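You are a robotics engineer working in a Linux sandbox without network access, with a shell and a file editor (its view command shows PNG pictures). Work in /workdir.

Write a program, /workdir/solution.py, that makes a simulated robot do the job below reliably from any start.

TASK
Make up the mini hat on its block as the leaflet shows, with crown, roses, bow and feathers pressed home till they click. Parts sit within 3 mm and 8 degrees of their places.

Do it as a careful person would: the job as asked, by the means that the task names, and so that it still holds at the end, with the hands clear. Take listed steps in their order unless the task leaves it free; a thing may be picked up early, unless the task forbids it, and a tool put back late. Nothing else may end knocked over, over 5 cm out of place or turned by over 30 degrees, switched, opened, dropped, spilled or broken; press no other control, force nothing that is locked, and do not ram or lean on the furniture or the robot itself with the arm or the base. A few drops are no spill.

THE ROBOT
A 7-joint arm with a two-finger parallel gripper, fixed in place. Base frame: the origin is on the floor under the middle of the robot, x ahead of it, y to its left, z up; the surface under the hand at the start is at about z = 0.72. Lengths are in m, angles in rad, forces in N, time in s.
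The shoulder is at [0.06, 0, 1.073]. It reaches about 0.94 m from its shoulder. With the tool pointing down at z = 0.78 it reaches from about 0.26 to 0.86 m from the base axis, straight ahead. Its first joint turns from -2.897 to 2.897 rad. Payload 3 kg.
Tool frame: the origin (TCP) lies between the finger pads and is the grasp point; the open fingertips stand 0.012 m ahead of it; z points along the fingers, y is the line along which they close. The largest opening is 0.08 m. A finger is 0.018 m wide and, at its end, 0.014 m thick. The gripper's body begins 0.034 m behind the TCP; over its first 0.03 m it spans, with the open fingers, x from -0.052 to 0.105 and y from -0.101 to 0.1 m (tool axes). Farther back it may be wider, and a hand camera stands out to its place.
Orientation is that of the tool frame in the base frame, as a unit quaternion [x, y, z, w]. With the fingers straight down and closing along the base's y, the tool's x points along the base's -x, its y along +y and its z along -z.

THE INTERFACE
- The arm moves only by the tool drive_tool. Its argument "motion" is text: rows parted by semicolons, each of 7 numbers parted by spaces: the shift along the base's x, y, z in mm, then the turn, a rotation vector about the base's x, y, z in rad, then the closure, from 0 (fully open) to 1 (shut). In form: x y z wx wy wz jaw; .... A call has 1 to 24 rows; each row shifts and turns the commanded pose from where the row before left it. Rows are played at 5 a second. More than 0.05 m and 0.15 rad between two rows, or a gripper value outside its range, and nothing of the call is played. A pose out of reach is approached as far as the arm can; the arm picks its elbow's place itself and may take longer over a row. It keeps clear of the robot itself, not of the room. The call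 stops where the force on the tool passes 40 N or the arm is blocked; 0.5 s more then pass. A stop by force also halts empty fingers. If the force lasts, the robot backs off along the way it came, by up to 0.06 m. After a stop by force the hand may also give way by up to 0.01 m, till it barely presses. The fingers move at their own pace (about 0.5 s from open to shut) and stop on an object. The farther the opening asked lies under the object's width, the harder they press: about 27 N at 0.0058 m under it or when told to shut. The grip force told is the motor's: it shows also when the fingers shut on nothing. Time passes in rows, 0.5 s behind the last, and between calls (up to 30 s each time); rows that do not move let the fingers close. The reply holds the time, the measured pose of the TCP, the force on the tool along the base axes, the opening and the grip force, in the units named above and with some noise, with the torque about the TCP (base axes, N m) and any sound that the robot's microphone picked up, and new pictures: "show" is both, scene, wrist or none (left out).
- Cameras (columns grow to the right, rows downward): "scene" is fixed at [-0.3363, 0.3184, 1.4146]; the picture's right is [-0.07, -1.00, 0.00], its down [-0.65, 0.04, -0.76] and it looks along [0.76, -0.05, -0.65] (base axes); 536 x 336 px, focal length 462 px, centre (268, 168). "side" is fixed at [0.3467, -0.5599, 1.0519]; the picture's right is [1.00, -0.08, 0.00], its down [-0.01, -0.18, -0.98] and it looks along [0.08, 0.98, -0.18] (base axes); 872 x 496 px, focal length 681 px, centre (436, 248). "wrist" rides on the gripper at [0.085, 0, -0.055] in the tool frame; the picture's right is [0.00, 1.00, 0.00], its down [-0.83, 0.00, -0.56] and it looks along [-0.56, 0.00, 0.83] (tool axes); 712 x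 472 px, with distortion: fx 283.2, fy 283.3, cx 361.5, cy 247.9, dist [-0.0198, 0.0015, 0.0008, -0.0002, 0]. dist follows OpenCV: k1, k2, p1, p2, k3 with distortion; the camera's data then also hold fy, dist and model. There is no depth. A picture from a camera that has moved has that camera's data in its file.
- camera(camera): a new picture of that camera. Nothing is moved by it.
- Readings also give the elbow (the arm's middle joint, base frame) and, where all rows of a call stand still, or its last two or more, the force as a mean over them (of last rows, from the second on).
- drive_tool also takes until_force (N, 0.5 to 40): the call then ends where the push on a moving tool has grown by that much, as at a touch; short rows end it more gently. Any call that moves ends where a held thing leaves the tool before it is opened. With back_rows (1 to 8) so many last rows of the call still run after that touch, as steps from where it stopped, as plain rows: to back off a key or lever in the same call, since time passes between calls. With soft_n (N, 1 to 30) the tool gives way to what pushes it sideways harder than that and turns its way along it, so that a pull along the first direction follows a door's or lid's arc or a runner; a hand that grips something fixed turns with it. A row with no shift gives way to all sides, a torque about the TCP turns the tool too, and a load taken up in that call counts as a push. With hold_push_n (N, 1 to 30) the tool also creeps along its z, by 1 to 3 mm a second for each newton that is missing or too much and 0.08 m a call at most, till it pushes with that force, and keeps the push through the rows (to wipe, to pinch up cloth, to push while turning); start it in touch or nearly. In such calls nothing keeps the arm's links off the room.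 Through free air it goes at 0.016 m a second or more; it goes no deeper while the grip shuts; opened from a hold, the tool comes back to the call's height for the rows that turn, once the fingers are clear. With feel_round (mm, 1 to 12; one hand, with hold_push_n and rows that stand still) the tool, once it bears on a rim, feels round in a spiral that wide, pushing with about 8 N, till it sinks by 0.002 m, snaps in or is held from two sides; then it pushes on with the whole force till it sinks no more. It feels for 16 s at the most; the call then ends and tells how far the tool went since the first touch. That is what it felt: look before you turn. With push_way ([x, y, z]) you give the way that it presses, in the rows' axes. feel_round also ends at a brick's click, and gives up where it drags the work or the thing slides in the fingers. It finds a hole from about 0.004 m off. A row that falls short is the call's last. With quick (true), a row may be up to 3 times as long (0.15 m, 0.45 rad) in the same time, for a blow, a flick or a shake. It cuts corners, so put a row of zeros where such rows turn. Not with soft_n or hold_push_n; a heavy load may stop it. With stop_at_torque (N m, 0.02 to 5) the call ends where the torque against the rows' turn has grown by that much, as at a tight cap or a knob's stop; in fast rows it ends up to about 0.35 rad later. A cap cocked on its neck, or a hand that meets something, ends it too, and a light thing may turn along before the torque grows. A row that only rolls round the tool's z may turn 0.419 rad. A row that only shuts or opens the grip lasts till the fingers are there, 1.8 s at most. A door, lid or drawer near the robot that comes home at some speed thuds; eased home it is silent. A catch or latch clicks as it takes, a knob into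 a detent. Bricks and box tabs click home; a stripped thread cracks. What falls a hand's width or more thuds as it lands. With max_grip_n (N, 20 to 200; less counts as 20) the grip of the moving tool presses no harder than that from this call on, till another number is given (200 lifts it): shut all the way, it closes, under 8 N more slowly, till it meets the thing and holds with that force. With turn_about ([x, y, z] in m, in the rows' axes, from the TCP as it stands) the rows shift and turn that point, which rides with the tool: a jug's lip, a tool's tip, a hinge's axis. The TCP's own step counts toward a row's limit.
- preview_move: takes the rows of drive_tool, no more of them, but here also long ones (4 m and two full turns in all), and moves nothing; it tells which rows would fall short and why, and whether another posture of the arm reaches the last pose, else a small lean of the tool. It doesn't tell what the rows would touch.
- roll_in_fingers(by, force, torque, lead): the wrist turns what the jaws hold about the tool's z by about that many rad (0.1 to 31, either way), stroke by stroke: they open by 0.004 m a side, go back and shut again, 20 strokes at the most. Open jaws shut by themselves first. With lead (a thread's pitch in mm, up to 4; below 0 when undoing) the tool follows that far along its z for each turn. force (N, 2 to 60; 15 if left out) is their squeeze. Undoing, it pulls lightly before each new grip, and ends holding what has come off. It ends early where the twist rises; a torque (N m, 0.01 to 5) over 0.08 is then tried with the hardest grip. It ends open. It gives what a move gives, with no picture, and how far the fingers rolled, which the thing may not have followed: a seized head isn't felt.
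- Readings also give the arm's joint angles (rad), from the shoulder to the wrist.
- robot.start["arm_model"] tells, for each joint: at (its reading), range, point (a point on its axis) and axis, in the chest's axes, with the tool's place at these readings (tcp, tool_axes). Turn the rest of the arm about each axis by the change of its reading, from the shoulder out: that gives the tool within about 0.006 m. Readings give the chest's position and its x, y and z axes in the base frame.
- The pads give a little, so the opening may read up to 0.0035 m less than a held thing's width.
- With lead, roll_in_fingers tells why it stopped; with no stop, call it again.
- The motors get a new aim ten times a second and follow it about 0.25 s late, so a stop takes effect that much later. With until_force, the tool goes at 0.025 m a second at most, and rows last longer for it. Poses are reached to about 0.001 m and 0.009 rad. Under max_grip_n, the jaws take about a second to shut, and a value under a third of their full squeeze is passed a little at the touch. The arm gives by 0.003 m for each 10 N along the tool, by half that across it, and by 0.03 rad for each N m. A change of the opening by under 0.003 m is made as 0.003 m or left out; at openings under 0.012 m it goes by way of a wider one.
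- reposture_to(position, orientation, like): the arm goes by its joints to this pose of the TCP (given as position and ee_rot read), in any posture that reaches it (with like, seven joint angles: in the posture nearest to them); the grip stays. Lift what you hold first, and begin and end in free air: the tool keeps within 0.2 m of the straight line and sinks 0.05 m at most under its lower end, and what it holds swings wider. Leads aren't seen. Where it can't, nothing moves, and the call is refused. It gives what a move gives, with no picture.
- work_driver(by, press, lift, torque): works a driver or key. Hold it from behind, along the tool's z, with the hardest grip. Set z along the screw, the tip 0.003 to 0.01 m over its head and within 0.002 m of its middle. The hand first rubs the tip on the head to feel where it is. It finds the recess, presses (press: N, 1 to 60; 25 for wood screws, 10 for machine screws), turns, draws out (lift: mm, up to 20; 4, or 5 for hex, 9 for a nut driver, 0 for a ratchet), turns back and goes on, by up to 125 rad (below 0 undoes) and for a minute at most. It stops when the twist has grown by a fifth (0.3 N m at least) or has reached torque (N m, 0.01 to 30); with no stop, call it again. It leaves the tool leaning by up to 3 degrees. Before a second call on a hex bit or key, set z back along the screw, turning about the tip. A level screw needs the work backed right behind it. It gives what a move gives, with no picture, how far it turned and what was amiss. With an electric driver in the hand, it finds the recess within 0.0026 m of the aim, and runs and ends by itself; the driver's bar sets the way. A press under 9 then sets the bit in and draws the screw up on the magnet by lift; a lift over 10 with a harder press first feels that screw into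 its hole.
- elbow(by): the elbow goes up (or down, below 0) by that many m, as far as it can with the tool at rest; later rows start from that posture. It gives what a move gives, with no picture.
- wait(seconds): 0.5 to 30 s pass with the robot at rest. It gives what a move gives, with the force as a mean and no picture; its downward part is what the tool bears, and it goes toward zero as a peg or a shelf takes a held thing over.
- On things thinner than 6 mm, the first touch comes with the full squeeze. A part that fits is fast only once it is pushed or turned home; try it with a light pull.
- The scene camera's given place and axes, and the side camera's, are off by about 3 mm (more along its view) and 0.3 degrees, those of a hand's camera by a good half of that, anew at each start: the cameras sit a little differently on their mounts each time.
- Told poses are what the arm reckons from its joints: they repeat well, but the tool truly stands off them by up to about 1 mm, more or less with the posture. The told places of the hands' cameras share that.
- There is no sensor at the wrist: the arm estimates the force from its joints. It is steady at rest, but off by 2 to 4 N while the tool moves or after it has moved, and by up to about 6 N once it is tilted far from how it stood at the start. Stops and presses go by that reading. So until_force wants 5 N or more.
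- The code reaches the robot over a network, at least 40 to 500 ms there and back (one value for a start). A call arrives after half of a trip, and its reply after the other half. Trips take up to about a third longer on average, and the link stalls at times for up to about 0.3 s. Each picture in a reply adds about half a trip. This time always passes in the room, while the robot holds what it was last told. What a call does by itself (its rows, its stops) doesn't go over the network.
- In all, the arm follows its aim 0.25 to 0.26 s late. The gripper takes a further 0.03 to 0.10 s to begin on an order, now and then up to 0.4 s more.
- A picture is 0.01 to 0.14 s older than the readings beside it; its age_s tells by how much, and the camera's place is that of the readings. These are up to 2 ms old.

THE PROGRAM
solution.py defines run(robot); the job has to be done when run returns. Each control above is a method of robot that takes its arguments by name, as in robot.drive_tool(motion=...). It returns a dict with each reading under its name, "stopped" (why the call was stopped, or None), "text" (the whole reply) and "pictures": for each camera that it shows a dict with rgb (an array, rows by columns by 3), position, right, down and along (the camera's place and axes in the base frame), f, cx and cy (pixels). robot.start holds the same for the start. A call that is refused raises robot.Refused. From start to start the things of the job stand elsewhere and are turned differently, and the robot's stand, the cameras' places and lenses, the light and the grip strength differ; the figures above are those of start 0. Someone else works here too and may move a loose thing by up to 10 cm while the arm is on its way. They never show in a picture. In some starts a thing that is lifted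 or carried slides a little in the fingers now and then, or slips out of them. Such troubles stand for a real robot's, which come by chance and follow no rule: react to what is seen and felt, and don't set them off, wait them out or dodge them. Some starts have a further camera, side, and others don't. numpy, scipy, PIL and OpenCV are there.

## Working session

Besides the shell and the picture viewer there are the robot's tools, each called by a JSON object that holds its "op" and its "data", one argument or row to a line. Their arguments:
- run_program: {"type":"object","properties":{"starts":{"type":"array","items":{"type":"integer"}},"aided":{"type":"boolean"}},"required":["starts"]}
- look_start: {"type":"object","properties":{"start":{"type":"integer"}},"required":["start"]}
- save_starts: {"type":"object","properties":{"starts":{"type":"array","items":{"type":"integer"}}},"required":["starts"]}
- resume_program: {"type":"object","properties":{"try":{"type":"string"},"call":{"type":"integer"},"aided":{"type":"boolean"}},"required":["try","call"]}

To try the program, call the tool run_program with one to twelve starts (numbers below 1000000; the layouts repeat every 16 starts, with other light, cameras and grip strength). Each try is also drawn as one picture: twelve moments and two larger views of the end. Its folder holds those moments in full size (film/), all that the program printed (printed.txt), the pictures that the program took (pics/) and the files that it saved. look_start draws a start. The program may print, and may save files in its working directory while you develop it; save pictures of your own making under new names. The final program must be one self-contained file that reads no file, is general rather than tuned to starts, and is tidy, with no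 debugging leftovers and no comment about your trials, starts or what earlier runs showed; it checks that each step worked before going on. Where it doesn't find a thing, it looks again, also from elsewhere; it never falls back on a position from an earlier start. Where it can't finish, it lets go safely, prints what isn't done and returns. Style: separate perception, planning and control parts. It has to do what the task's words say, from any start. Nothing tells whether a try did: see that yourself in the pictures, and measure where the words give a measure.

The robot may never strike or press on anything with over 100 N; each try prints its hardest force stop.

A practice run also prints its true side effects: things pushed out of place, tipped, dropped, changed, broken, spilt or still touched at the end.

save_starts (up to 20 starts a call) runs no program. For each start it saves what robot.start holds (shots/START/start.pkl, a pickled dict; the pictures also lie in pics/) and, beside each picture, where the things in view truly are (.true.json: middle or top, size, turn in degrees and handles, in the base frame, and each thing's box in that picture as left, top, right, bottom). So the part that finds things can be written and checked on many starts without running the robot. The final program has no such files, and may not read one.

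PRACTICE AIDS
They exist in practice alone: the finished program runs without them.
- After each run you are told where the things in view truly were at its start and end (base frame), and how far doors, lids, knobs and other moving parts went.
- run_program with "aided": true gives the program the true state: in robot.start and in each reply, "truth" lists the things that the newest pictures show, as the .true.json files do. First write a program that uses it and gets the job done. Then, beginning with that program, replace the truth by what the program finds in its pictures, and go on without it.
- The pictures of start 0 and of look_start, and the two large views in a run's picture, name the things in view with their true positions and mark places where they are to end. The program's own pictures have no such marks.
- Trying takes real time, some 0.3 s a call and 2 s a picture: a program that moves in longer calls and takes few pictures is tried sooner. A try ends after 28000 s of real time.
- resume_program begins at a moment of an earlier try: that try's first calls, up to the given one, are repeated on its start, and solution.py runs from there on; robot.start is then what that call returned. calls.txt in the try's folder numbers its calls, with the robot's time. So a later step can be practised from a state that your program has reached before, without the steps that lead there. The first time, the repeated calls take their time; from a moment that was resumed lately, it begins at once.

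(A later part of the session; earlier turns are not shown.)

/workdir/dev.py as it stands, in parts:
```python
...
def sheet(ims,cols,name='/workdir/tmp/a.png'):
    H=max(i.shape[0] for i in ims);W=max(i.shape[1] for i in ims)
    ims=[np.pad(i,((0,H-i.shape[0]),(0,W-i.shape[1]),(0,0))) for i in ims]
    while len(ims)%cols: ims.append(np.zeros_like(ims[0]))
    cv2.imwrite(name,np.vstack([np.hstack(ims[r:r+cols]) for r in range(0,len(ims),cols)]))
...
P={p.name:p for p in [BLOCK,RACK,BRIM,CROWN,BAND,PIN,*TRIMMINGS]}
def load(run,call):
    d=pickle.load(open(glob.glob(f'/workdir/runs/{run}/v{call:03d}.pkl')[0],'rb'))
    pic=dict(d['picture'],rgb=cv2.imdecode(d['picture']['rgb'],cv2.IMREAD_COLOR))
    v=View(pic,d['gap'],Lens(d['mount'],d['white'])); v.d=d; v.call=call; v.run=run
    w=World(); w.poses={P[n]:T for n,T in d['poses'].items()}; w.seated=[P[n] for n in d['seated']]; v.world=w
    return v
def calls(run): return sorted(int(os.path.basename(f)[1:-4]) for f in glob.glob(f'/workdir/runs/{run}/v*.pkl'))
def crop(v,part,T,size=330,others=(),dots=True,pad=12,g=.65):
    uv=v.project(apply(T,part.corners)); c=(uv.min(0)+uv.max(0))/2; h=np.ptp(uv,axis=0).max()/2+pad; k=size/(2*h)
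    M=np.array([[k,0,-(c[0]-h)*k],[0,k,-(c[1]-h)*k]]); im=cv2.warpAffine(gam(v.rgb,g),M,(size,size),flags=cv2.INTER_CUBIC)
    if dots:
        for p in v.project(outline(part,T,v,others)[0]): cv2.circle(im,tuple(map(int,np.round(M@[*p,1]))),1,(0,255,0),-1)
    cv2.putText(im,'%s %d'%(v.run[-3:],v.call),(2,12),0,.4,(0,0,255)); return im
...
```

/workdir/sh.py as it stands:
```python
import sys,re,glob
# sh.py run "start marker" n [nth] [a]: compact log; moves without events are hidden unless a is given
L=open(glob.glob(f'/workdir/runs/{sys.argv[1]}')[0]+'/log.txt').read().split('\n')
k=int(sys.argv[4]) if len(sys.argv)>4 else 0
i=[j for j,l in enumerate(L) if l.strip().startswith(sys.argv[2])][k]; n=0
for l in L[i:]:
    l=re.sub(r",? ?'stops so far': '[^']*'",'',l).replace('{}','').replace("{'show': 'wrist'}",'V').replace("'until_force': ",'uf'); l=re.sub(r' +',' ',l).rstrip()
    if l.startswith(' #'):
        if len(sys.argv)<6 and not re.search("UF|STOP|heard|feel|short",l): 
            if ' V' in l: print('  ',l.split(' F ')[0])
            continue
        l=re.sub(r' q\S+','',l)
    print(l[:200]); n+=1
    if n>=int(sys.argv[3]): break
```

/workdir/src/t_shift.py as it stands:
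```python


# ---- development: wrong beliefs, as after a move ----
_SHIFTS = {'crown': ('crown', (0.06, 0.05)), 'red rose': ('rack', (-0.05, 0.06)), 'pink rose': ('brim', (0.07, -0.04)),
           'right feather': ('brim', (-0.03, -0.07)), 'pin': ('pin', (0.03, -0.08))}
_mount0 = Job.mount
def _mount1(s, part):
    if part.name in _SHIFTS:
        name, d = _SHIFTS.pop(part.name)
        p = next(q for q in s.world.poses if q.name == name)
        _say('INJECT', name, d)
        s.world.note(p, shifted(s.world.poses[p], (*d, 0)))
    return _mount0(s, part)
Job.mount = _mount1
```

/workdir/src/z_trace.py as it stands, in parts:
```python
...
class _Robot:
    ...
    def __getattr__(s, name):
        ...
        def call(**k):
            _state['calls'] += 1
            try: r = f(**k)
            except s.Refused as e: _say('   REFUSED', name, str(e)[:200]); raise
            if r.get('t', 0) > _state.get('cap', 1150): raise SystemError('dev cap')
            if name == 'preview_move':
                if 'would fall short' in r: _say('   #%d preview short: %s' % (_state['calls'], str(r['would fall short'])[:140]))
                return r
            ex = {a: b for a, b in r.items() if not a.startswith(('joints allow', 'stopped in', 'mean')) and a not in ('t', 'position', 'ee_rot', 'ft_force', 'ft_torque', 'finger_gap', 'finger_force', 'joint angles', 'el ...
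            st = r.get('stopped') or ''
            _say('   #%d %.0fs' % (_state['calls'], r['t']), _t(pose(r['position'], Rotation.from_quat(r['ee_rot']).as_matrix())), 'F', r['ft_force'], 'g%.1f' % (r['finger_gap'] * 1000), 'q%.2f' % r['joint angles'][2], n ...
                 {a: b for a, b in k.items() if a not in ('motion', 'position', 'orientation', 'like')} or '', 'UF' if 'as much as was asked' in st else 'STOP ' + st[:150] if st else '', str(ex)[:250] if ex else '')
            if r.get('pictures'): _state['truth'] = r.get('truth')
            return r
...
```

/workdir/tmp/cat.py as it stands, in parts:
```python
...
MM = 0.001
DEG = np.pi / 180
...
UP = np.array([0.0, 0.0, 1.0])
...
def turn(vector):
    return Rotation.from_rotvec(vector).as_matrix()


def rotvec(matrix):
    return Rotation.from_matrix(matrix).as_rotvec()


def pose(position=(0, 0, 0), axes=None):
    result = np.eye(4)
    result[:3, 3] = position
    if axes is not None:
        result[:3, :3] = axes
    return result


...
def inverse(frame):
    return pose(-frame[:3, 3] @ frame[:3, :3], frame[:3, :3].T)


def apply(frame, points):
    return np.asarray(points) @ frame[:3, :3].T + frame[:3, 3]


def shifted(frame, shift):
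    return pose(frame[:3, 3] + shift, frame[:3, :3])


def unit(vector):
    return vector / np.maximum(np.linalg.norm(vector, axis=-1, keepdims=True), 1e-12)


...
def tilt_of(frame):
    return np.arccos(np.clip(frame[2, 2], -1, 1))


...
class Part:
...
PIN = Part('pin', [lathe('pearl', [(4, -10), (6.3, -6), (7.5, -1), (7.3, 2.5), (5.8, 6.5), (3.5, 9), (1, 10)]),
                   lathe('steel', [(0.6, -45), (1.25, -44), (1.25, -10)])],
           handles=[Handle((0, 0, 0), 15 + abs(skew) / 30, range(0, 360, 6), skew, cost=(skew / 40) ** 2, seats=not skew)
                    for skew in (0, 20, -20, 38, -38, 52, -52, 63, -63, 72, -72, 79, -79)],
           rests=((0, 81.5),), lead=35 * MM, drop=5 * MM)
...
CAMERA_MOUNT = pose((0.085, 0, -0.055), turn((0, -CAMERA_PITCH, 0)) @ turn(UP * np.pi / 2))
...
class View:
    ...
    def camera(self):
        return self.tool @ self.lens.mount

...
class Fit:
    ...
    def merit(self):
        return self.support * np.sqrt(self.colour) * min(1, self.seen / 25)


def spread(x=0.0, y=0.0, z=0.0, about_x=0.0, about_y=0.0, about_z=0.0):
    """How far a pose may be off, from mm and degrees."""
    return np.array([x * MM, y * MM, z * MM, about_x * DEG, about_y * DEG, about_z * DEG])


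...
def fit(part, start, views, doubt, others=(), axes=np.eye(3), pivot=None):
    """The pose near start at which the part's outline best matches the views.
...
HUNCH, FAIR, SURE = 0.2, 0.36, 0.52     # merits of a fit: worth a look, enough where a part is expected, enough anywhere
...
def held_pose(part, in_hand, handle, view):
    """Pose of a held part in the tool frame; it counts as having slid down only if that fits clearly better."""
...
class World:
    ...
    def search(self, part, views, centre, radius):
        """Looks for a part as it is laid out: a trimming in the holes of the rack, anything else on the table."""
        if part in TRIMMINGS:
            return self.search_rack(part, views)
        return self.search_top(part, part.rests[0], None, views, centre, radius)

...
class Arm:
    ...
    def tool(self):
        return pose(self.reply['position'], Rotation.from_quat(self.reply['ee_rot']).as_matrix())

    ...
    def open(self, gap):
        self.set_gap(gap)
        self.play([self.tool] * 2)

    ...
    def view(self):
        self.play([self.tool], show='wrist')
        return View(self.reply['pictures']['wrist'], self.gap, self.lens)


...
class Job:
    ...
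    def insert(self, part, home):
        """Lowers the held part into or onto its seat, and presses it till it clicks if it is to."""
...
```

```bash
cd /workdir && cat src/[0-9]*.py src/z_trace.py src/t_shift.py > solution.py; sed -i "s/_state.get('cap', 1150)/_state.get('cap', 1400)/" solution.py
```

```text
(no output)
```

{"op": "run_program", "data": {
  "starts": [119,124,125,126],
  "aided": true
}}

```text
start 119: the program ran to its end; ended at 430 s after 258 calls; force stops 0; side effects: none; picture: runs/046_start119/film.png
truly, at the start (base frame, m): hat block middle [0.377, 0.398, 0.749], turned 132.0 degrees; straw hat brim middle [0.218, 0.556, 0.729], turned 54.0 degrees; hat band middle [0.387, 0.744, 0.726], turned -93.0 degrees; pearl hatpin middle [0.407, 0.293, 0.725], turned 115.0 degrees; straw hat crown middle [0.489, 0.537, 0.743], turned -49.0 degrees; hat feather middle [0.604, 0.332, 0.799], turned -24.0 degrees; hat rose middle [0.58, 0.146, 0.769], turned -24.0 degrees; hat rose middle [0.55, 0.225, 0.769], turned -24.0 degrees; hat rose middle [0.525, 0.17, 0.769], turned -24.0 degrees; hat bow middle [0.605, 0.201, 0.768], turned -24.0 degrees; hat feather middle [0.659, 0.308, 0.799], turned -24.0 degrees; trimmings block middle [0.589, 0.24, 0.742], turned -24.0 degrees
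truly, at the end (base frame, m): hat block middle [0.377, 0.398, 0.749], turned 132.0 degrees; straw hat brim middle [0.378, 0.399, 0.757], turned 51.0 degrees; hat band middle [0.426, 0.83, 0.726], turned -93.0 degrees; pearl hatpin middle [0.405, 0.261, 0.725], turned 35.0 degrees; straw hat crown middle [0.378, 0.399, 0.775], turned 62.0 degrees; hat feather middle [0.604, 0.332, 0.799], turned -24.0 degrees; hat rose middle [0.58, 0.146, 0.769], turned -24.0 degrees; hat rose middle [0.55, 0.225, 0.769], turned -24.0 degrees; hat rose middle [0.525, 0.17, 0.769], turned -24.0 degrees; hat bow middle [0.605, 0.201, 0.768], turned -24.0 degrees; hat feather middle [0.659, 0.308, 0.799], turned -24.0 degrees; little balloon middle [0.202, 0.781, 0.763], turned -45.0 degrees; little balloon middle [0.159, 0.739, 0.763], turned -45.0 degrees; brass pole middle [0.158, 0.825, 0.788], turned -45.0 degrees; brass pole middle [0.115, 0.783, 0.788], turned -45.0 degrees; little balloon middle [0.117, 0.697, 0.763], turned -45.0 degrees
crown: the hand has no way to take it
band: the hand has no way to take it
band: the hand has no way to take it
band: the hand has no way to take it
band: the hand has no way to take it
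band: the hand has no way to take it
band: the hand has no way to take it
band: the hand has no way to take it
Stopped: gave up on the band. Not done: band, red rose, pink rose, yellow rose, bow, left feather, right feather, pin

start 124: the program ran to its end; ended at 923 s after 669 calls; force stops 0; side effects: none; picture: runs/046_start124/film.png
truly, at the start (base frame, m): hat block middle [0.468, 0.465, 0.749], turned -92.0 degrees; straw hat brim middle [0.556, 0.719, 0.729], turned -8.0 degrees; hat band middle [0.636, 0.472, 0.726], turned -19.0 degrees; pearl hatpin middle [0.64, 0.316, 0.725], turned 160.0 degrees; straw hat crown middle [0.375, 0.61, 0.743], turned 63.0 degrees; hat feather middle [0.573, 0.2, 0.799], turned -108.0 degrees; hat rose middle [0.385, 0.204, 0.769], turned -108.0 degrees; hat rose middle [0.461, 0.243, 0.769], turned -108.0 degrees; hat rose middle [0.404, 0.261, 0.769], turned -108.0 degrees; hat bow middle [0.442, 0.186, 0.768], turned -108.0 degrees; hat feather middle [0.555, 0.143, 0.799], turned -108.0 degrees; trimmings block middle [0.48, 0.206, 0.742], turned -108.0 degrees
truly, at the end (base frame, m): hat block middle [0.468, 0.465, 0.749], turned -92.0 degrees; straw hat brim middle [0.468, 0.465, 0.757], turned 20.0 degrees; hat band middle [0.468, 0.466, 0.759], turned -14.0 degrees; pearl hatpin middle [0.64, 0.316, 0.725], turned 160.0 degrees; straw hat crown middle [0.468, 0.465, 0.775], turned 114.0 degrees; hat feather middle [0.572, 0.165, 0.769], turned 177.0 degrees; hat rose middle [0.425, 0.435, 0.767], turned 20.0 degrees; hat rose middle [0.463, 0.413, 0.767], turned -2.0 degrees; hat rose middle [0.505, 0.429, 0.767], turned 20.0 degrees; hat bow middle [0.519, 0.47, 0.766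], turned -160.0 degrees; hat feather middle [0.424, 0.481, 0.798], turned 20.0 degrees; trimmings block middle [0.48, 0.205, 0.742], turned -107.0 degrees; mini hat leaflet middle [0.794, 0.377, 0.853], turned -92.0 degrees
pink rose: the hat has been moved
right feather: its tip did not find the hole
right feather: its tip did not find the hole
right feather: its tip did not find the hole
right feather: its tip did not find the hole
right feather: its tip did not find the hole
right feather: its tip did not find the hole
right feather: its tip did not find the hole
Stopped: gave up on the right feather. Not done: right feather, pin

start 125: the program ran to its end; ended at 1034 s after 705 calls; force stops 0; side effects: none; picture: runs/046_start125/film.png
truly, at the start (base frame, m): hat block middle [0.529, 0.336, 0.749], turned 113.0 degrees; straw hat brim middle [0.273, 0.527, 0.729], turned 136.0 degrees; hat band middle [0.393, 0.62, 0.726], turned -99.0 degrees; pearl hatpin middle [0.799, 0.259, 0.725], turned -156.0 degrees; straw hat crown middle [0.646, 0.394, 0.743], turned 141.0 degrees; hat feather middle [0.709, 0.277, 0.799], turned -39.0 degrees; hat rose middle [0.636, 0.104, 0.769], turned -39.0 degrees; hat rose middle [0.628, 0.188, 0.769], turned -39.0 degrees; hat rose middle [0.59, 0.141, 0.769], turned -39.0 degrees; hat bow middle [0.674, 0.15, 0.768], turned -39.0 degrees; hat feather middle [0.756, 0.239, 0.799], turned -39.0 degrees; little balloon middle [0.109, 0.619, 0.763], turned -45.0 degrees; little balloon middle [0.152, 0.661, 0.763], turned -45.0 degrees; brass pole middle [0.066, 0.663, 0.788], turned -45.0 degrees; brass pole middle [0.108, 0.705, 0.788], turned -45.0 degrees; little balloon middle [0.194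, 0.704, 0.763], turned -45.0 degrees
truly, at the end (base frame, m): hat block middle [0.529, 0.336, 0.749], turned 113.0 degrees; straw hat brim middle [0.529, 0.337, 0.757], turned 36.0 degrees; hat band middle [0.528, 0.337, 0.759], turned -178.0 degrees; pearl hatpin middle [0.799, 0.259, 0.725], turned -156.0 degrees; straw hat crown middle [0.529, 0.337, 0.775], turned 162.0 degrees; hat feather middle [0.722, 0.248, 0.768], turned 37.0 degrees; hat rose middle [0.496, 0.296, 0.767], turned 36.0 degrees; hat rose middle [0.539, 0.285, 0.767], turned 36.0 degrees; hat rose middle [0.574, 0.311, 0.767], turned 36.0 degrees; hat bow middle [0.578, 0.355, 0.766], turned -145.0 degrees; hat feather middle [0.483, 0.34, 0.798], turned 36.0 degrees; trimmings block middle [0.669, 0.192, 0.742], turned -39.0 degrees; mini hat leaflet middle [0.685, 0.572, 0.853], turned -45.0 degrees
crown: the hand has no way to take it
pink rose: the hat has been moved
right feather: its tip did not find the hole
right feather: its tip did not find the hole
right feather: its tip did not find the hole
right feather: its tip did not find the hole
right feather: its tip did not find the hole
right feather: its tip did not find the hole
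right feather: its tip did not find the hole
Stopped: gave up on the right feather. Not done: right feather, pin

start 126: the program ran to its end; ended at 838 s after 545 calls; force stops 0; side effects: none; picture: runs/046_start126/film.png
truly, at the start (base frame, m): hat block middle [0.582, 0.368, 0.749], turned -116.0 degrees; straw hat brim middle [0.355, 0.467, 0.729], turned -43.0 degrees; hat band middle [0.522, 0.527, 0.726], turned 48.0 degrees; pearl hatpin middle [0.816, 0.162, 0.725], turned 176.0 degrees; straw hat crown middle [0.732, 0.395, 0.743], turned 149.0 degrees; hat feather middle [0.745, 0.253, 0.799], turned -48.0 degrees; hat rose middle [0.647, 0.093, 0.769], turned -48.0 degrees; hat rose middle [0.651, 0.178, 0.769], turned -48.0 degrees; hat rose middle [0.607, 0.138, 0.769], turned -48.0 degrees; hat bow middle [0.692, 0.134, 0.768], turned -48.0 degrees; hat feather middle [0.785, 0.209, 0.799], turned -48.0 degrees; little balloon middle [0.18, 0.619, 0.763], turned -45.0 degrees; little balloon middle [0.223, 0.661, 0.763], turned -45.0 degrees; little balloon middle [0.265, 0.704, 0.763], turned -45.0 degrees; brass pole middle [0.136, 0.663, 0.788], turned -45.0 degrees; brass pole middle [0.179, 0.705, 0.788], turned -45.0 degrees
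truly, at the end (base frame, m): hat block middle [0.582, 0.368, 0.749], turned -116.0 degrees; straw hat brim middle [0.582, 0.368, 0.757], turned 7.0 degrees; hat band middle [0.581, 0.369, 0.759], turned -20.0 degrees; pearl hatpin middle [0.582, 0.369, 0.79], turned -160.0 degrees; straw hat crown middle [0.582, 0.368, 0.775], turned 126.0 degrees; hat feather middle [0.543, 0.394, 0.798], turned 6.0 degrees; hat rose middle [0.533, 0.349, 0.767], turned 7.0 degrees; hat rose middle [0.566, 0.319, 0.767], turned 7.0 degrees; hat rose middle [0.609, 0.324, 0.767], turned 7.0 degrees; hat bow middle [0.633, 0.361, 0.766], turned -171.0 degrees; hat feather middle [0.627, 0.404, 0.798], turned 7.0 degrees; mini hat leaflet middle [0.756, 0.572, 0.853], turned -45.0 degrees; trimmings block middle [0.695, 0.176, 0.742], turned -48.0 degrees
crown: the hand has no way to take it
pink rose: the hat has been moved
bow: its tip did not find the hole
right feather: the hat has been moved
pin: it slipped out of the fingers
The hat is made up.
```

```bash
cd /workdir; python sh.py 046_start124 "INJECT brim" 48 1 a | cut -c1-170
```

```text
INJECT brim (-0.03, -0.07)
> mount right feather
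> withdraw
 #336 509s [419.5 481.0 963.3 y146 l0] F [2.3, -0.1, 1.4] g13.6
 #337 510s [419.6 481.8 962.9 y146 l0] F [1.7, 0.6, 2.8] g13.6 reposture_to
 plan right feather cost 0.3 h[ 3. 0. 52.] grip [0. 0. 0.] at [575.9 205.1 816.0 y50 l0] to [469.8 439.1 814.2 y152 l0] (0.0s)
> take right feather
 #339 515s [576.3 204.1 963.1 y50 l0] F [2.0, -0.8, 1.8] g16.7
 #340 516s [575.3 205.1 866.1 y50 l0] F [0.5, -0.3, 1.0] g16.7
 #341 517s [575.3 205.0 865.9 y50 l0] F [0.4, -0.1, 1.2] g16.7 V
 confirm right feather True [575.2 207.3 764.0 y-109.4 t0.0] m0.59(s0.69 c0.74 n87) err(0.8 1.4 0.1) true y-107 t0 (0.1s)
 #342 518s [574.6 204.8 856.6 y49 l0] F [-0.8, -1.5, 1.0] g16.7
 #343 521s [574.3 205.1 819.9 y49 l0] F [1.1, -1.3, 2.2] g16.7 {uf7}
 #344 522s [574.1 203.6 815.7 y49 l0] F [0.0, -0.2, 2.2] g16.7 {uf7}
 #345 524s [574.2 203.6 815.8 y49 l0] F [0.6, -0.3, 2.2] g2.7
 #346 525s [574.1 203.4 826.1 y49 l0] F [0.4, -0.7, 1.5] g2.7 {uf5}
 #347 526s [574.0 204.5 846.2 y49 l0] F [1.0, -0.8, 0.9] g2.7
 #348 527s [574.2 204.4 846.1 y49 l0] F [1.0, -0.8, 0.6] g2.7 V
 held right feather m0.67(s0.78 c0.75 n149) d[0.2 0.1 0. ] r[-0.2 0.1 -0.1]; m0.65(s0.74 c0.78 n131) d[-0. -0.1 -0.1] r[-0.5 0.6 0.9]; err(0.6 1.1 -0.5) true y-109 t0
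> line_up right feather
 #349 528s [574.1 204.7 865.8 y49 l0] F [0.4, -1.6, 0.3] g2.7
 #350 532s [470.3 439.5 865.5 y152 l0] F [0.7, -1.0, 0.6] g2.7
 #351 533s [471.4 438.7 846.4 y153 l0] F [-1.0, -8.0, 16.2] g2.7
 #352 534s [469.9 439.2 831.6 y152 l0] F [2.6, -3.9, 0.7] g2.7
 #353 535s [469.6 440.2 838.5 y153 l0] F [1.0, -2.1, -1.5] g2.7
 #354 536s [469.8 440.1 838.9 y153 l0] F [0.9, -2.2, -1.2] g2.7 V
 held right feather m0.16(s0.44 c0.13 n112) d[-0.2 -0.1 27.3] r[ 0.6 -5.9 -0.3]; m0.12(s0.41 c0.08 n113) d[-0.1 0. 35.8] r[-0.3 4.7 0.3]; err(2.4 1.3 -2.4) true y20 t5
 confirm brim False [430.1 393.5 747.8 y21.7 t0.3] m0.11(s0.20 c0.30 n167) err(-37.9 -71.5 -2.0) true y20 t2 (0.2s)
> set_down
 #355 537s [469.8 440.0 881.6 y153 l0] F [1.9, -1.8, 1.3] g2.7
 #356 541s [573.7 204.1 879.9 y49 l0] F [0.8, -0.4, 0.1] g2.7
 #357 542s [574.0 203.8 840.0 y49 l0] F [1.0, -1.8, -0.1] g2.7
 #358 544s [574.7 203.5 829.9 y49 l0] F [-0.2, -0.8, 1.0] g2.7 {uf5}
 #359 546s [573.7 203.4 822.3 y49 l0] F [-0.4, -0.5, 1.9] g2.7 {uf5} UF
 #360 547s [573.3 203.4 830.1 y49 l0] F [0.3, 0.1, 1.4] g2.7
 #361 548s [574.5 205.2 825.9 y49 l0] F [1.4, 0.4, 1.8] g2.7 {uf5}
 #362 550s [574.2 205.1 822.2 y49 l0] F [1.0, 0.4, 1.8] g2.7 {uf5} UF
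 #363 550s [574.4 205.1 829.9 y49 l0] F [1.7, 0.0, 0.7] g2.7
 #364 552s [575.2 203.0 826.2 y49 l0] F [0.7, 0.0, 0.9] g2.7 {uf5}
 #365 554s [574.8 203.9 822.2 y49 l0] F [0.6, -0.8, 1.7] g2.7 {uf5} UF
 #366 554s [574.7 204.3 829.6 y49 l0] F [0.4, -2.1, 1.7] g2.7
 #367 556s [573.2 201.2 825.7 y50 l0] F [1.0, -1.5, 0.7] g2.7 {uf5}
 #368 557s [574.3 202.6 822.2 y49 l0] F [1.7, -1.2, 1.1] g2.7 {uf5} UF
 #369 558s [573.9 202.8 829.8 y49 l0] F [1.5, -0.6, 1.5] g2.7
 #370 559s [572.5 202.0 826.0 y50 l0] F [1.4, -0.6, 0.5] g2.7 {uf5}
 #371 561s [573.2 202.3 822.2 y49 l0] F [1.7, 0.0, 1.0] g2.7 {uf5} UF
 #372 562s [572.8 202.4 829.8 y49 l0] F [1.2, -0.2, -0.2] g2.7
 #373 563s [572.8 204.7 826.1 y49 l0] F [0.7, 0.2, 1.0] g2.7 {uf5}
```

```bash
cd /workdir && python sh.py 046_start125 "INJECT brim" 40 1 a | cut -c1-170 | tail -28; echo; python sh.py 046_start119 "> mount band" 24 0 | cut -c1-170
```

```text
 #379 604s [704.4 279.1 820.0 y-65 l0] F [-0.8, -0.2, 2.5] g16.7 {uf7}
 #380 605s [703.7 279.1 815.6 y-65 l0] F [0.3, 0.0, 0.2] g16.7 {uf7}
 #381 606s [703.7 279.2 815.6 y-65 l0] F [0.7, 0.4, 0.2] g2.6
 #382 608s [704.0 279.0 826.0 y-65 l0] F [1.2, 0.9, -1.6] g2.6 {uf5}
 #383 609s [703.7 279.1 845.5 y-65 l0] F [2.4, 2.7, -0.9] g2.6
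 #384 610s [703.8 279.0 845.5 y-65 l0] F [2.3, 2.6, -0.8] g2.6 V
 held right feather m0.55(s0.65 c0.72 n143) d[-0.1 0.3 -0. ] r[ 0.2 -0.1 0.2]; m0.45(s0.53 c0.72 n144) d[0. 0.2 0.3] r[ 0.5 -0.6 -0.1]; err(-0.7 1.1 -0.7) true y-42 t0
> line_up right feather
 #385 611s [703.3 279.0 864.9 y-65 l0] F [-0.1, 1.6, -0.3] g2.6
 #386 614s [515.5 317.0 867.0 y2 l1] F [1.2, 0.5, 0.1] g2.6
 #387 615s [514.8 316.5 843.8 y2 l0] F [-1.6, -2.9, 12.4] g2.9
 #388 616s [514.2 317.6 833.0 y2 l0] F [0.1, 0.7, 2.3] g2.6
 #389 617s [515.9 317.7 840.3 y2 l0] F [0.9, 0.8, -0.6] g2.6
 #390 618s [515.9 317.7 840.1 y2 l0] F [1.1, 1.0, -0.5] g2.6 V
 held right feather m0.27(s0.52 c0.28 n151) d[ 0.1 -0.2 28.4] r[0.3 0.5 0.1]; m0.21(s0.48 c0.19 n144) d[ 0.1 -0.2 35. ] r[-0.8 0.3 -0.4]; err(0.2 1.4 -0.3) true y37 t7
 confirm brim False [496.6 259.4 748.1 y37.7 t0.0] m0.07(s0.19 c0.12 n173) err(-32.3 -77.6 0.3) true y36 t0 (0.1s)
> set_down
 #391 619s [515.6 317.3 860.1 y2 l0] F [1.3, 1.7, -0.2] g2.6
 #392 622s [703.7 278.7 860.3 y-65 l0] F [1.0, -1.9, 1.9] g2.6
 #393 623s [704.0 279.2 840.3 y-66 l0] F [1.3, 1.9, -0.6] g2.6
 #394 624s [703.5 279.2 830.7 y-66 l0] F [1.4, 2.3, 0.8] g2.6 {uf5}
 #395 627s [703.7 279.3 823.7 y-65 l1] F [0.3, 1.1, 1.5] g2.9 {uf5} UF
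 #396 628s [703.4 279.4 830.9 y-65 l1] F [1.3, 2.8, -1.0] g2.6
 #397 629s [704.6 278.2 827.3 y-65 l0] F [1.2, 0.2, 0.9] g2.6 {uf5}
 #398 631s [704.3 278.4 823.6 y-66 l0] F [1.2, 0.5, 0.7] g2.9 {uf5} UF
 #399 632s [703.7 278.5 830.9 y-66 l0] F [0.9, 2.1, -1.1] g2.9
 #400 633s [702.6 279.2 827.2 y-66 l0] F [1.8, -0.4, -0.6] g2.6 {uf5}
 #401 635s [703.0 280.0 823.3 y-65 l0] F [0.5, 0.2, 2.0] g2.6 {uf5} UF

> mount band
> withdraw
 plan None (1.5s)
> stage band
 plan None (0.0s)
 plan band cost 4.8 h[0. 0. 7.] grip [ 5. -0. 8.] at [388.1 745.6 736.0 y-36 l18] to [278.8 590.3 736.0 y80 l18] (0.1s)
> take band
    #166 296s [388.6 745.8 786.2 y-36 l18]
 confirm band False [385.1 744.3 720.0 y0.0 t0.0] m0.00(s0.10 c0.00 n261) err(-40.9 -85.7 0.6) true y-93 t0 (0.2s)
> find band
> withdraw
    #172 303s [358.2 680.6 897.6 y0 l0]
    #176 307s [374.3 647.5 904.2 y72 l25]
    #180 314s [317.7 749.8 897.4 y-75 l0]
 search band [426.9 830.9 720.0 y0.0 t0.0] m0.58 (0.6s)
 find_again band True [426.9 830.9 720.0 y0.0 t0.0] err(0.9 0.9 0.7) true y-93 t0 (0.6s)
 plan None (0.0s)
 plan None (0.0s)
> find band
    #184 320s [382.3 728.5 894.9 y-0 l25]
    #188 324s [415.0 733.2 903.7 y72 l25]
    #191 329s [363.2 756.0 904.2 y-72 l25]
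 search band [426.5 831.0 720.0 y0.0 t0.0] m0.59 (0.9s)
 find_again band True [426.5 831.0 720.0 y0.0 t0.0] err(0.5 1.0 0.7) true y-93 t0 (0.9s)
!! band: the hand has no way to take it
> mount band
 plan None (0.0s)
> stage band
 plan None (0.0s)
 plan None (0.0s)
> find band
```

```bash
cd /workdir && grep -B1 -m2 "held left feather" runs/045_start126/log.txt | cut -c1-60; cat > tmp/hf.py <<'E'
import sys; sys.path.insert(0,'/workdir')
from dev import *
ims=[]
for run,c in (('046_start124',354),('046_start125',390),('045_start125',379),('045_start126',int(sys.argv[1]))):
    v=load(run,c); part=P[v.d['held']]; h=part.handles[v.d['handle']]; start=v.tool@v.d['in_hand']
    closing=v.tool[:3,1]; level=unit(np.cross(closing,UP)); down=np.c_[level,closing,np.cross(level,closing)]
    piv=apply(start,h.middle); R=[]
    for a in (-18,-12,-6,0,6,12,18):
        for sunk in (-3,0):
            s0=shifted(pose(piv,turn(closing*a*DEG))@pose(-piv)@start,-UP*sunk*MM)
            f=fit(part,s0,[v],spread(0.8,0.4,1.5,2,3,3),(),down,h.middle)
            R.append((f.merit(),a,sunk,f))
    R.sort(key=lambda r:-r[0])
    for m,a,sunk,f in R[:3]:
        print(run,c,'m%.2f'%m,a,sunk,(down.T@(apply(f.pose,h.middle)-piv)*1000).round(1),(down.T@rotvec(f.pose[:3,:3]@start[:3,:3].T)/DEG).round(1))
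    ims+= [crop(v,part,start,300),crop(v,part,R[0][3].pose,300)]
sheet(ims,4)
E
python tmp/hf.py $(grep -B1 -m1 "held left feather" runs/045_start126/log.txt | head -1 | sed 's/ *#\([0-9]*\).*/\1/')
```

```text
   #501 990s [793.6 246.0 846.2 y-52 l0] F [-2.5, -1.2, -0.9
  held left feather m0.31(s0.50 c0.39 n151) d[-0.1  0.2 27.7
--
   #505 996s [539.0 397.4 839.1 y-37 l0] F [-1.6, -0.1, -0.6
  held left feather m0.29(s0.51 c0.33 n150) d[-0.1 -0.1 27.8
046_start124 354 m0.51 -18 0 [0.1 0.1 0.1] [ -0.3 -19.3   0. ]
046_start124 354 m0.50 -6 -3 [0.  0.  3.3] [ 0.1 -5.9 -0.1]
046_start124 354 m0.49 -12 0 [-0.1  0.  -0.1] [ -0.3 -10.5   0.2]
046_start125 390 m0.55 6 0 [-0.1 -0.  -0.3] [-0.7  6.4  0.5]
046_start125 390 m0.54 12 0 [ 0.3 -0.   0.9] [-0.9  9.3  0.4]
046_start125 390 m0.54 12 -3 [0.2 0.  3.3] [-0.9 10.1  0.4]
045_start125 379 m0.51 6 0 [-0.  -0.  -0.1] [-0.9  6.3  0.6]
045_start125 379 m0.49 12 0 [ 0.4 -0.   0.8] [-1.   8.   0.6]
045_start125 379 m0.48 6 -3 [-0.2  0.   2.6] [-1.   8.   0.5]
045_start126 501 m0.59 0 -3 [-0.1  0.2  2.7] [-0.1  1.   2.1]
045_start126 501 m0.58 0 0 [0.1 0.2 0.3] [-0.  -1.   1.3]
045_start126 501 m0.58 -6 0 [-0.3  0.2 -0.7] [ 0.1 -3.2  1.3]
```

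View /workdir/tmp/a.png

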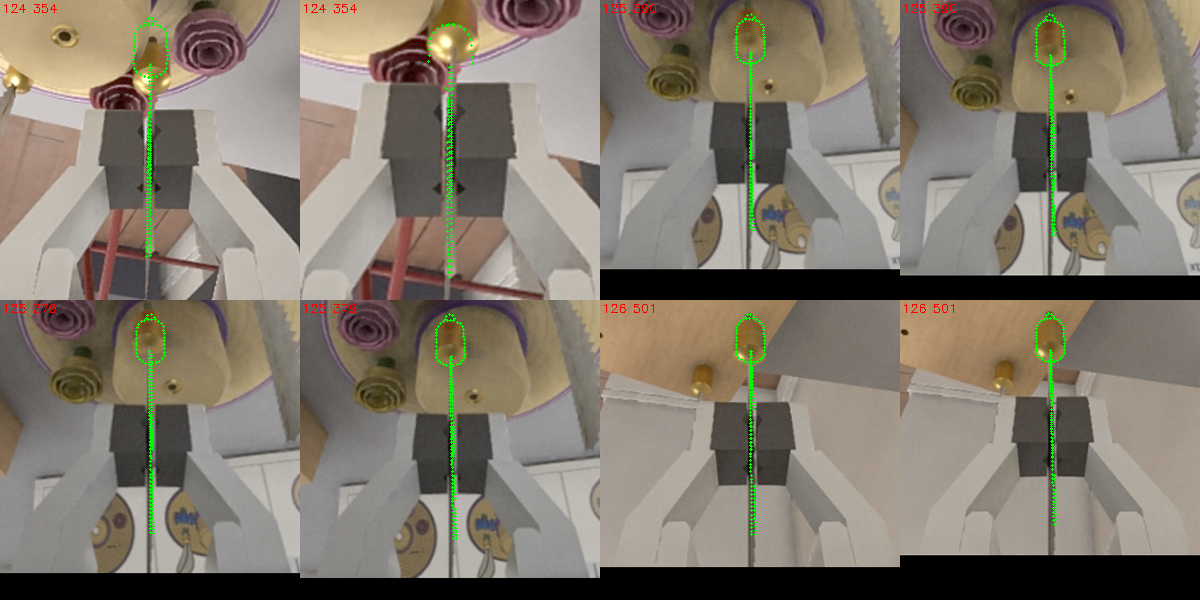

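```bash
cd /workdir && cat > tmp/sl2.py <<'E'
import sys; sys.path.insert(0,'/workdir')
from dev import *
NM=dict(brim='brim',crown='crown',band='band',pin='hatpin',bow='bow')
# true slide: the held part's true centre in the tool frame, from view to view, against where it was when taken
n=0
for d in sorted(glob.glob('/workdir/runs/0[234]*_start*')):
    run=os.path.basename(d); cs=calls(run); prev=None
    for c in cs:
        D=pickle.load(open(f'{d}/v{c:03d}.pkl','rb'))
        h=D.get('held')
        if not h or not D.get('truth'): prev=None; continue
        part=P[h]; pic=D['picture']
        tool=pose(pic['position'],np.array([pic[k] for k in ('right','down','along')]).T)@inverse(CAMERA_MOUNT)
        bel=apply(tool@D['in_hand'],part.middle)
        L=[t for t in D['truth'] if NM.get(h,h.split()[-1]) in t['name']]
        if not L: continue
        t=min(L,key=lambda t:np.linalg.norm(t['centre']-bel)); e=(np.array(t['centre'])-bel)*1000; n+=1
        dt=t['tilt']-tilt_of(tool@D['in_hand'])/DEG
        if abs(e[2])>2.2 or np.linalg.norm(e[:2])>3.5 or abs(dt)>4.5: print(run,c,h,'first' if prev!=h else 'later',e.round(1),'dtilt %.0f'%dt)
        prev=h
print(n)
E
python tmp/sl2.py 2>&1 | grep -v "^04[0-25]\|^03[678]" | tail -60
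```

```text
021_start0 71 brim later [-0.6  0.9 -3.8] dtilt 0
021_start2 400 right feather later [ 0.  -0.6  2.6] dtilt 2
021_start3 184 bow later [-1.8 -0.4  1.5] dtilt 7
021_start3 283 pin first [-3.  3.  1.] dtilt 6
024_start11 835 pin first [1.4 4.1 1.2] dtilt 4
024_start5 315 pin first [-1.8  3.1  1. ] dtilt 2
024_start7 360 pin first [ 2.8 -2.4 -7.4] dtilt -22
026_start24 170 pink rose first [-0.1 -0.8  1.2] dtilt 5
026_start24 174 pink rose later [ 0.6 -0.8  0.9] dtilt 5
026_start29 581 pin first [-8.4 -4.8 -0.1] dtilt 3
033_start42 75 brim later [-0.4  0.2 -4.6] dtilt 1
033_start42 257 pin first [-8.8 -5.1  3.9] dtilt 12
033_start46 96 crown first [  0.4   0.4 -24.1] dtilt -1
033_start46 100 crown later [  0.    0.1 -24. ] dtilt 0
033_start46 158 pink rose first [0.9 1.2 0.3] dtilt 5
035_start48 328 pin later [-2.6  1.3 -0.6] dtilt 6
035_start48 367 pin later [-4.7  0.6  0.3] dtilt 12
035_start48 406 pin later [-8.   2.5  1.4] dtilt 21
035_start48 408 pin later [-7.3  3.   1.5] dtilt 22
035_start55 81 pin first [-1.8  3.2  1.3] dtilt 3
035_start55 471 pin later [ 0.4 -2.3 -2.7] dtilt 0
035_start57 263 pin first [ 1.6  3.9 -2.4] dtilt 2
035_start60 217 pink rose first [-1.7 -0.8  1. ] dtilt 6
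035_start60 221 pink rose later [ 0.5 -0.6  1. ] dtilt 6
035_start61 267 pin first [-7.9 -3.6  0. ] dtilt 1
039_start73 275 pin first [ 9.9 13.5 -2.4] dtilt 0
043_start119 84 pin first [-2.6  8.3  0.1] dtilt 1
043_start119 576 red rose first [-5.7  2.1 -4.1] dtilt -49
043_start122 281 pin first [-8.1 -4.7 -0.5] dtilt 0
046_start119 84 pin first [-2.1  7.7  4.8] dtilt 16
046_start124 354 right feather later [-2.4 -1.4  2.4] dtilt 5
046_start125 390 right feather later [-0.4 -1.5  0.2] dtilt 7
046_start126 241 yellow rose later [ 0.2 -0.9 -2.3] dtilt 1
1174
```

```bash
cd /workdir && cat > tmp/sl3.py <<'E'
import sys; sys.path.insert(0,'/workdir')
from dev import *
if os.path.exists('/workdir/tmp/alt.py'): exec(open('/workdir/tmp/alt.py').read())
names=sys.argv[1].split(','); step=int(sys.argv[2]) if len(sys.argv)>2 else 1
V=[]
for d in sorted(glob.glob('/workdir/runs/03[359]_start*')+glob.glob('/workdir/runs/043_start*')):
    run=os.path.basename(d)
    if run in ('043_start119','035_start60'): continue
    prev=None
    for c in calls(run):
        D=pickle.load(open(f'{d}/v{c:03d}.pkl','rb')); h=D.get('held')
        if h and h==prev and any(n in h for n in names) and tilt_of(pose(axes=np.array([D['picture'][k] for k in ('right','down','along')]).T)@inverse(CAMERA_MOUNT)@D['in_hand'])<0.2: V.append((run,c))
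        prev=h
V=V[::step]; R={}
for run,c in V:
    v=load(run,c); part=P[v.d['held']]; h=part.handles[v.d['handle']]; tip=np.array([0,0,part.corners[:,2].min()])
    true=v.tool@v.d['in_hand']
    for s in (0,2,4,6,9,13):
        r=v.tool@held_pose(part,inverse(v.tool)@shifted(true,UP*s*MM),h,v)
        e=(apply(r,tip)-apply(true,tip))*1000
        R.setdefault(s,[]).append((np.linalg.norm(e[:2]),e[2]))
print(names,len(V))
for s,L in R.items():
    L=np.array(L); print('slide',s,'xy med %.1f p90 %.1f max %.1f'%(np.median(L[:,0]),np.percentile(L[:,0],90),L[:,0].max()),'| z med %.1f range %.1f %.1f'%(np.median(L[:,1]),L[:,1].min(),L[:,1].max()),'| bad',np.sum((L[:,0]>2.5)|(abs(L[:,1])>5)))
E
rm -f tmp/alt.py; (python tmp/sl3.py feather > tmp/o0 & sleep 1; (python tmp/sl3.py rose 2; python tmp/sl3.py bow; python tmp/sl3.py pin) > tmp/o1; wait); cat tmp/o0 tmp/o1
```

```text
['feather'] 44
slide 0 xy med 0.2 p90 0.4 max 0.9 | z med 0.0 range -0.0 0.1 | bad 0
slide 2 xy med 0.9 p90 1.1 max 1.2 | z med 1.9 range 0.6 2.0 | bad 0
slide 4 xy med 0.2 p90 0.4 max 1.8 | z med 4.0 range -1.4 4.0 | bad 0
slide 6 xy med 0.2 p90 0.5 max 1.1 | z med 6.0 range -0.9 6.0 | bad 38
slide 9 xy med 0.2 p90 1.2 max 4.1 | z med 9.0 range -3.8 9.1 | bad 38
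slide 13 xy med 0.2 p90 0.7 max 4.1 | z med 13.0 range -0.6 13.1 | bad 36
['rose'] 35
slide 0 xy med 0.1 p90 0.3 max 0.4 | z med 0.1 range -0.1 0.3 | bad 0
slide 2 xy med 1.6 p90 1.8 max 1.8 | z med 1.3 range -0.3 1.5 | bad 0
slide 4 xy med 0.3 p90 0.5 max 0.9 | z med 0.2 range -0.2 0.5 | bad 0
slide 6 xy med 0.3 p90 0.6 max 0.8 | z med 0.2 range -0.4 0.6 | bad 0
slide 9 xy med 0.3 p90 0.5 max 1.0 | z med 0.1 range -0.3 0.3 | bad 0
slide 13 xy med 0.3 p90 0.6 max 0.9 | z med 0.2 range -0.2 0.5 | bad 0
['bow'] 23
slide 0 xy med 0.3 p90 1.1 max 1.6 | z med -0.2 range -0.5 0.2 | bad 0
slide 2 xy med 0.8 p90 1.5 max 1.8 | z med 0.1 range -0.4 1.6 | bad 0
slide 4 xy med 0.8 p90 1.4 max 1.9 | z med 0.1 range -0.3 3.8 | bad 0
slide 6 xy med 0.9 p90 1.8 max 2.0 | z med 0.3 range -0.2 2.2 | bad 0
slide 9 xy med 0.7 p90 1.7 max 2.0 | z med 0.1 range -0.4 2.8 | bad 0
slide 13 xy med 0.8 p90 1.2 max 1.9 | z med 0.2 range -0.2 2.2 | bad 0
['pin'] 48
slide 0 xy med 0.3 p90 1.0 max 1.8 | z med -0.0 range -0.6 0.2 | bad 0
slide 2 xy med 1.7 p90 3.3 max 6.0 | z med 0.1 range -1.2 2.1 | bad 9
slide 4 xy med 0.6 p90 4.5 max 6.7 | z med 0.1 range -1.1 4.0 | bad 14
slide 6 xy med 0.6 p90 3.2 max 6.6 | z med 0.1 range -0.9 6.1 | bad 16
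slide 9 xy med 0.6 p90 3.3 max 6.0 | z med 0.0 range -1.2 8.9 | bad 15
slide 13 xy med 0.6 p90 3.0 max 6.6 | z med 0.1 range -0.9 13.0 | bad 15
```

```bash
cd /workdir && cat > tmp/alt.py <<'E'
PA,PB=[float(x) for x in os.environ.get('PEN','0.1,0.15').split(',')]
def held_pose(part, in_hand, handle, view):
    def fitted(sunk, doubt, axes):
        return fit(shown, shifted(start, -UP * sunk), [view], doubt, (), axes, handle.middle)
    shown = Part(part.name, [p for p in part.pieces if p.colour != 'vane']) if handle.width < 5 * MM else part
    start, closing = view.tool @ in_hand, view.tool[:3, 1]
    level = unit(np.cross(closing, UP))
    downhill = np.c_[level, closing, np.cross(level, closing)]
    plainness = np.linalg.norm(np.cross(UP, unit(apply(start, handle.middle) - view.camera[:3, 3])))
    best = fitted(0, spread(0.8, 0.4, 0.4, 0.5, 0.7, 3 if part is PIN else 1), view.tool[:3, :3])
    C=[(best.merit(),best)]
    for sunk in np.arange(0, part.corners[:, 2].max() - handle.middle[2] + 0.014, 0.005):
        if sunk < 0.012 or max(m for m,_ in C) < SURE:
            f = fitted(sunk, spread(0.4, 0.4, 2.5 * plainness ** 2 + 0.3, 0.5, 0.7, 1), downhill)
            if f.merit() > SURE*0.8 or sunk==0: C.append((f.merit()-PA,f))
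    f=fitted(0, spread(0.6, 0.4, 3 * plainness ** 2 + 0.3, 2, 8, 3), downhill)
    C.append((f.merit()-PB,f))
    return inverse(view.tool) @ max(C,key=lambda c:c[0])[1].pose
E
(python tmp/sl3.py feather > tmp/o0 & sleep 1; (python tmp/sl3.py pin) > tmp/o1; wait); cat tmp/o0 tmp/o1
```

```text
['feather'] 44
slide 0 xy med 0.5 p90 0.8 max 1.5 | z med 0.0 range -0.0 0.1 | bad 0
slide 2 xy med 1.3 p90 1.4 max 1.6 | z med 1.8 range -0.6 2.0 | bad 0
slide 4 xy med 0.5 p90 0.9 max 2.4 | z med 0.0 range -1.4 4.1 | bad 0
slide 6 xy med 0.5 p90 0.8 max 1.1 | z med 0.2 range -0.7 1.5 | bad 0
slide 9 xy med 0.5 p90 0.7 max 1.0 | z med 0.0 range -1.3 1.4 | bad 0
slide 13 xy med 0.5 p90 0.7 max 1.1 | z med 0.4 range -0.3 1.2 | bad 0
['pin'] 48
slide 0 xy med 0.3 p90 1.0 max 1.8 | z med -0.0 range -0.6 0.2 | bad 0
slide 2 xy med 0.7 p90 2.8 max 6.0 | z med -0.0 range -1.2 2.1 | bad 6
slide 4 xy med 0.3 p90 2.7 max 6.7 | z med -0.1 range -1.2 3.9 | bad 6
slide 6 xy med 0.3 p90 0.7 max 1.8 | z med -0.2 range -1.3 6.0 | bad 2
slide 9 xy med 0.2 p90 0.6 max 1.7 | z med -0.1 range -1.2 9.0 | bad 2
slide 13 xy med 0.2 p90 0.6 max 1.1 | z med -0.1 range -1.2 13.0 | bad 1
```

```bash
cd /workdir && cat > tmp/sl4.py <<'E'
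import sys; sys.path.insert(0,'/workdir')
from dev import *
import re
old=held_pose
exec(open('/workdir/tmp/alt.py').read())
R=[]
for d in sorted(glob.glob('/workdir/runs/03[359]_start*')+glob.glob('/workdir/runs/043_start*')):
    run=os.path.basename(d)
    if run in ('043_start119','035_start60'): continue
    L=open(d+'/log.txt').read().split('\n')
    for i,l in enumerate(L):
        if l.startswith('> insert') and 'feather' in l:
            c=next(int(re.match(r'   #(\d+)',k).group(1)) for k in L[i::-1] if 'wrist' in k)
            j=next(j for j in range(i,len(L)) if 'find_hole' in L[j] or L[j].startswith('!!'))
            snap=next(k for k in L[i:] if 'snap' in k); rel=next(k for k in L[i:] if 'snap' in k)
            v=load(run,c); part=P[v.d['held']]; h=part.handles[v.d['handle']]; tip=np.array([0,0,-.009])
            a=apply(old(part,v.d['in_hand'],h,v),tip); b=apply(held_pose(part,v.d['in_hand'],h,v),tip)
            probes=sum("'until_force': 5} UF" in k for k in L[i:j])
            R.append((*((b-a)*1000)[:2],probes,int(re.search(r"until_force': (\d+)",snap).group(1))))
R=np.array(R); print(R[:,:2].mean(0),R[:,:2].std(0)); print(R[:,2].astype(int)); print(R[:,3].astype(int))
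E
python tmp/sl4.py
```

```text
[-0.06  0.01] [0.11 0.28]
[0 0 0 0 0 0 0 0 0 0 0 0 0 0 0 5 0 2 0 0 0 0 1 0 0 0 0 0 0 0 0 0 0 0 0 0 0 0 0 0 0 0 0 0]
[7 8 7 7 7 7 7 7 8 8 7 7 7 7 7 8 8 8 8 8 7 8 7 7 7 7 7 7 8 7 7 7 8 8 8 7 7 7 8 8 7 7 8 7]
```

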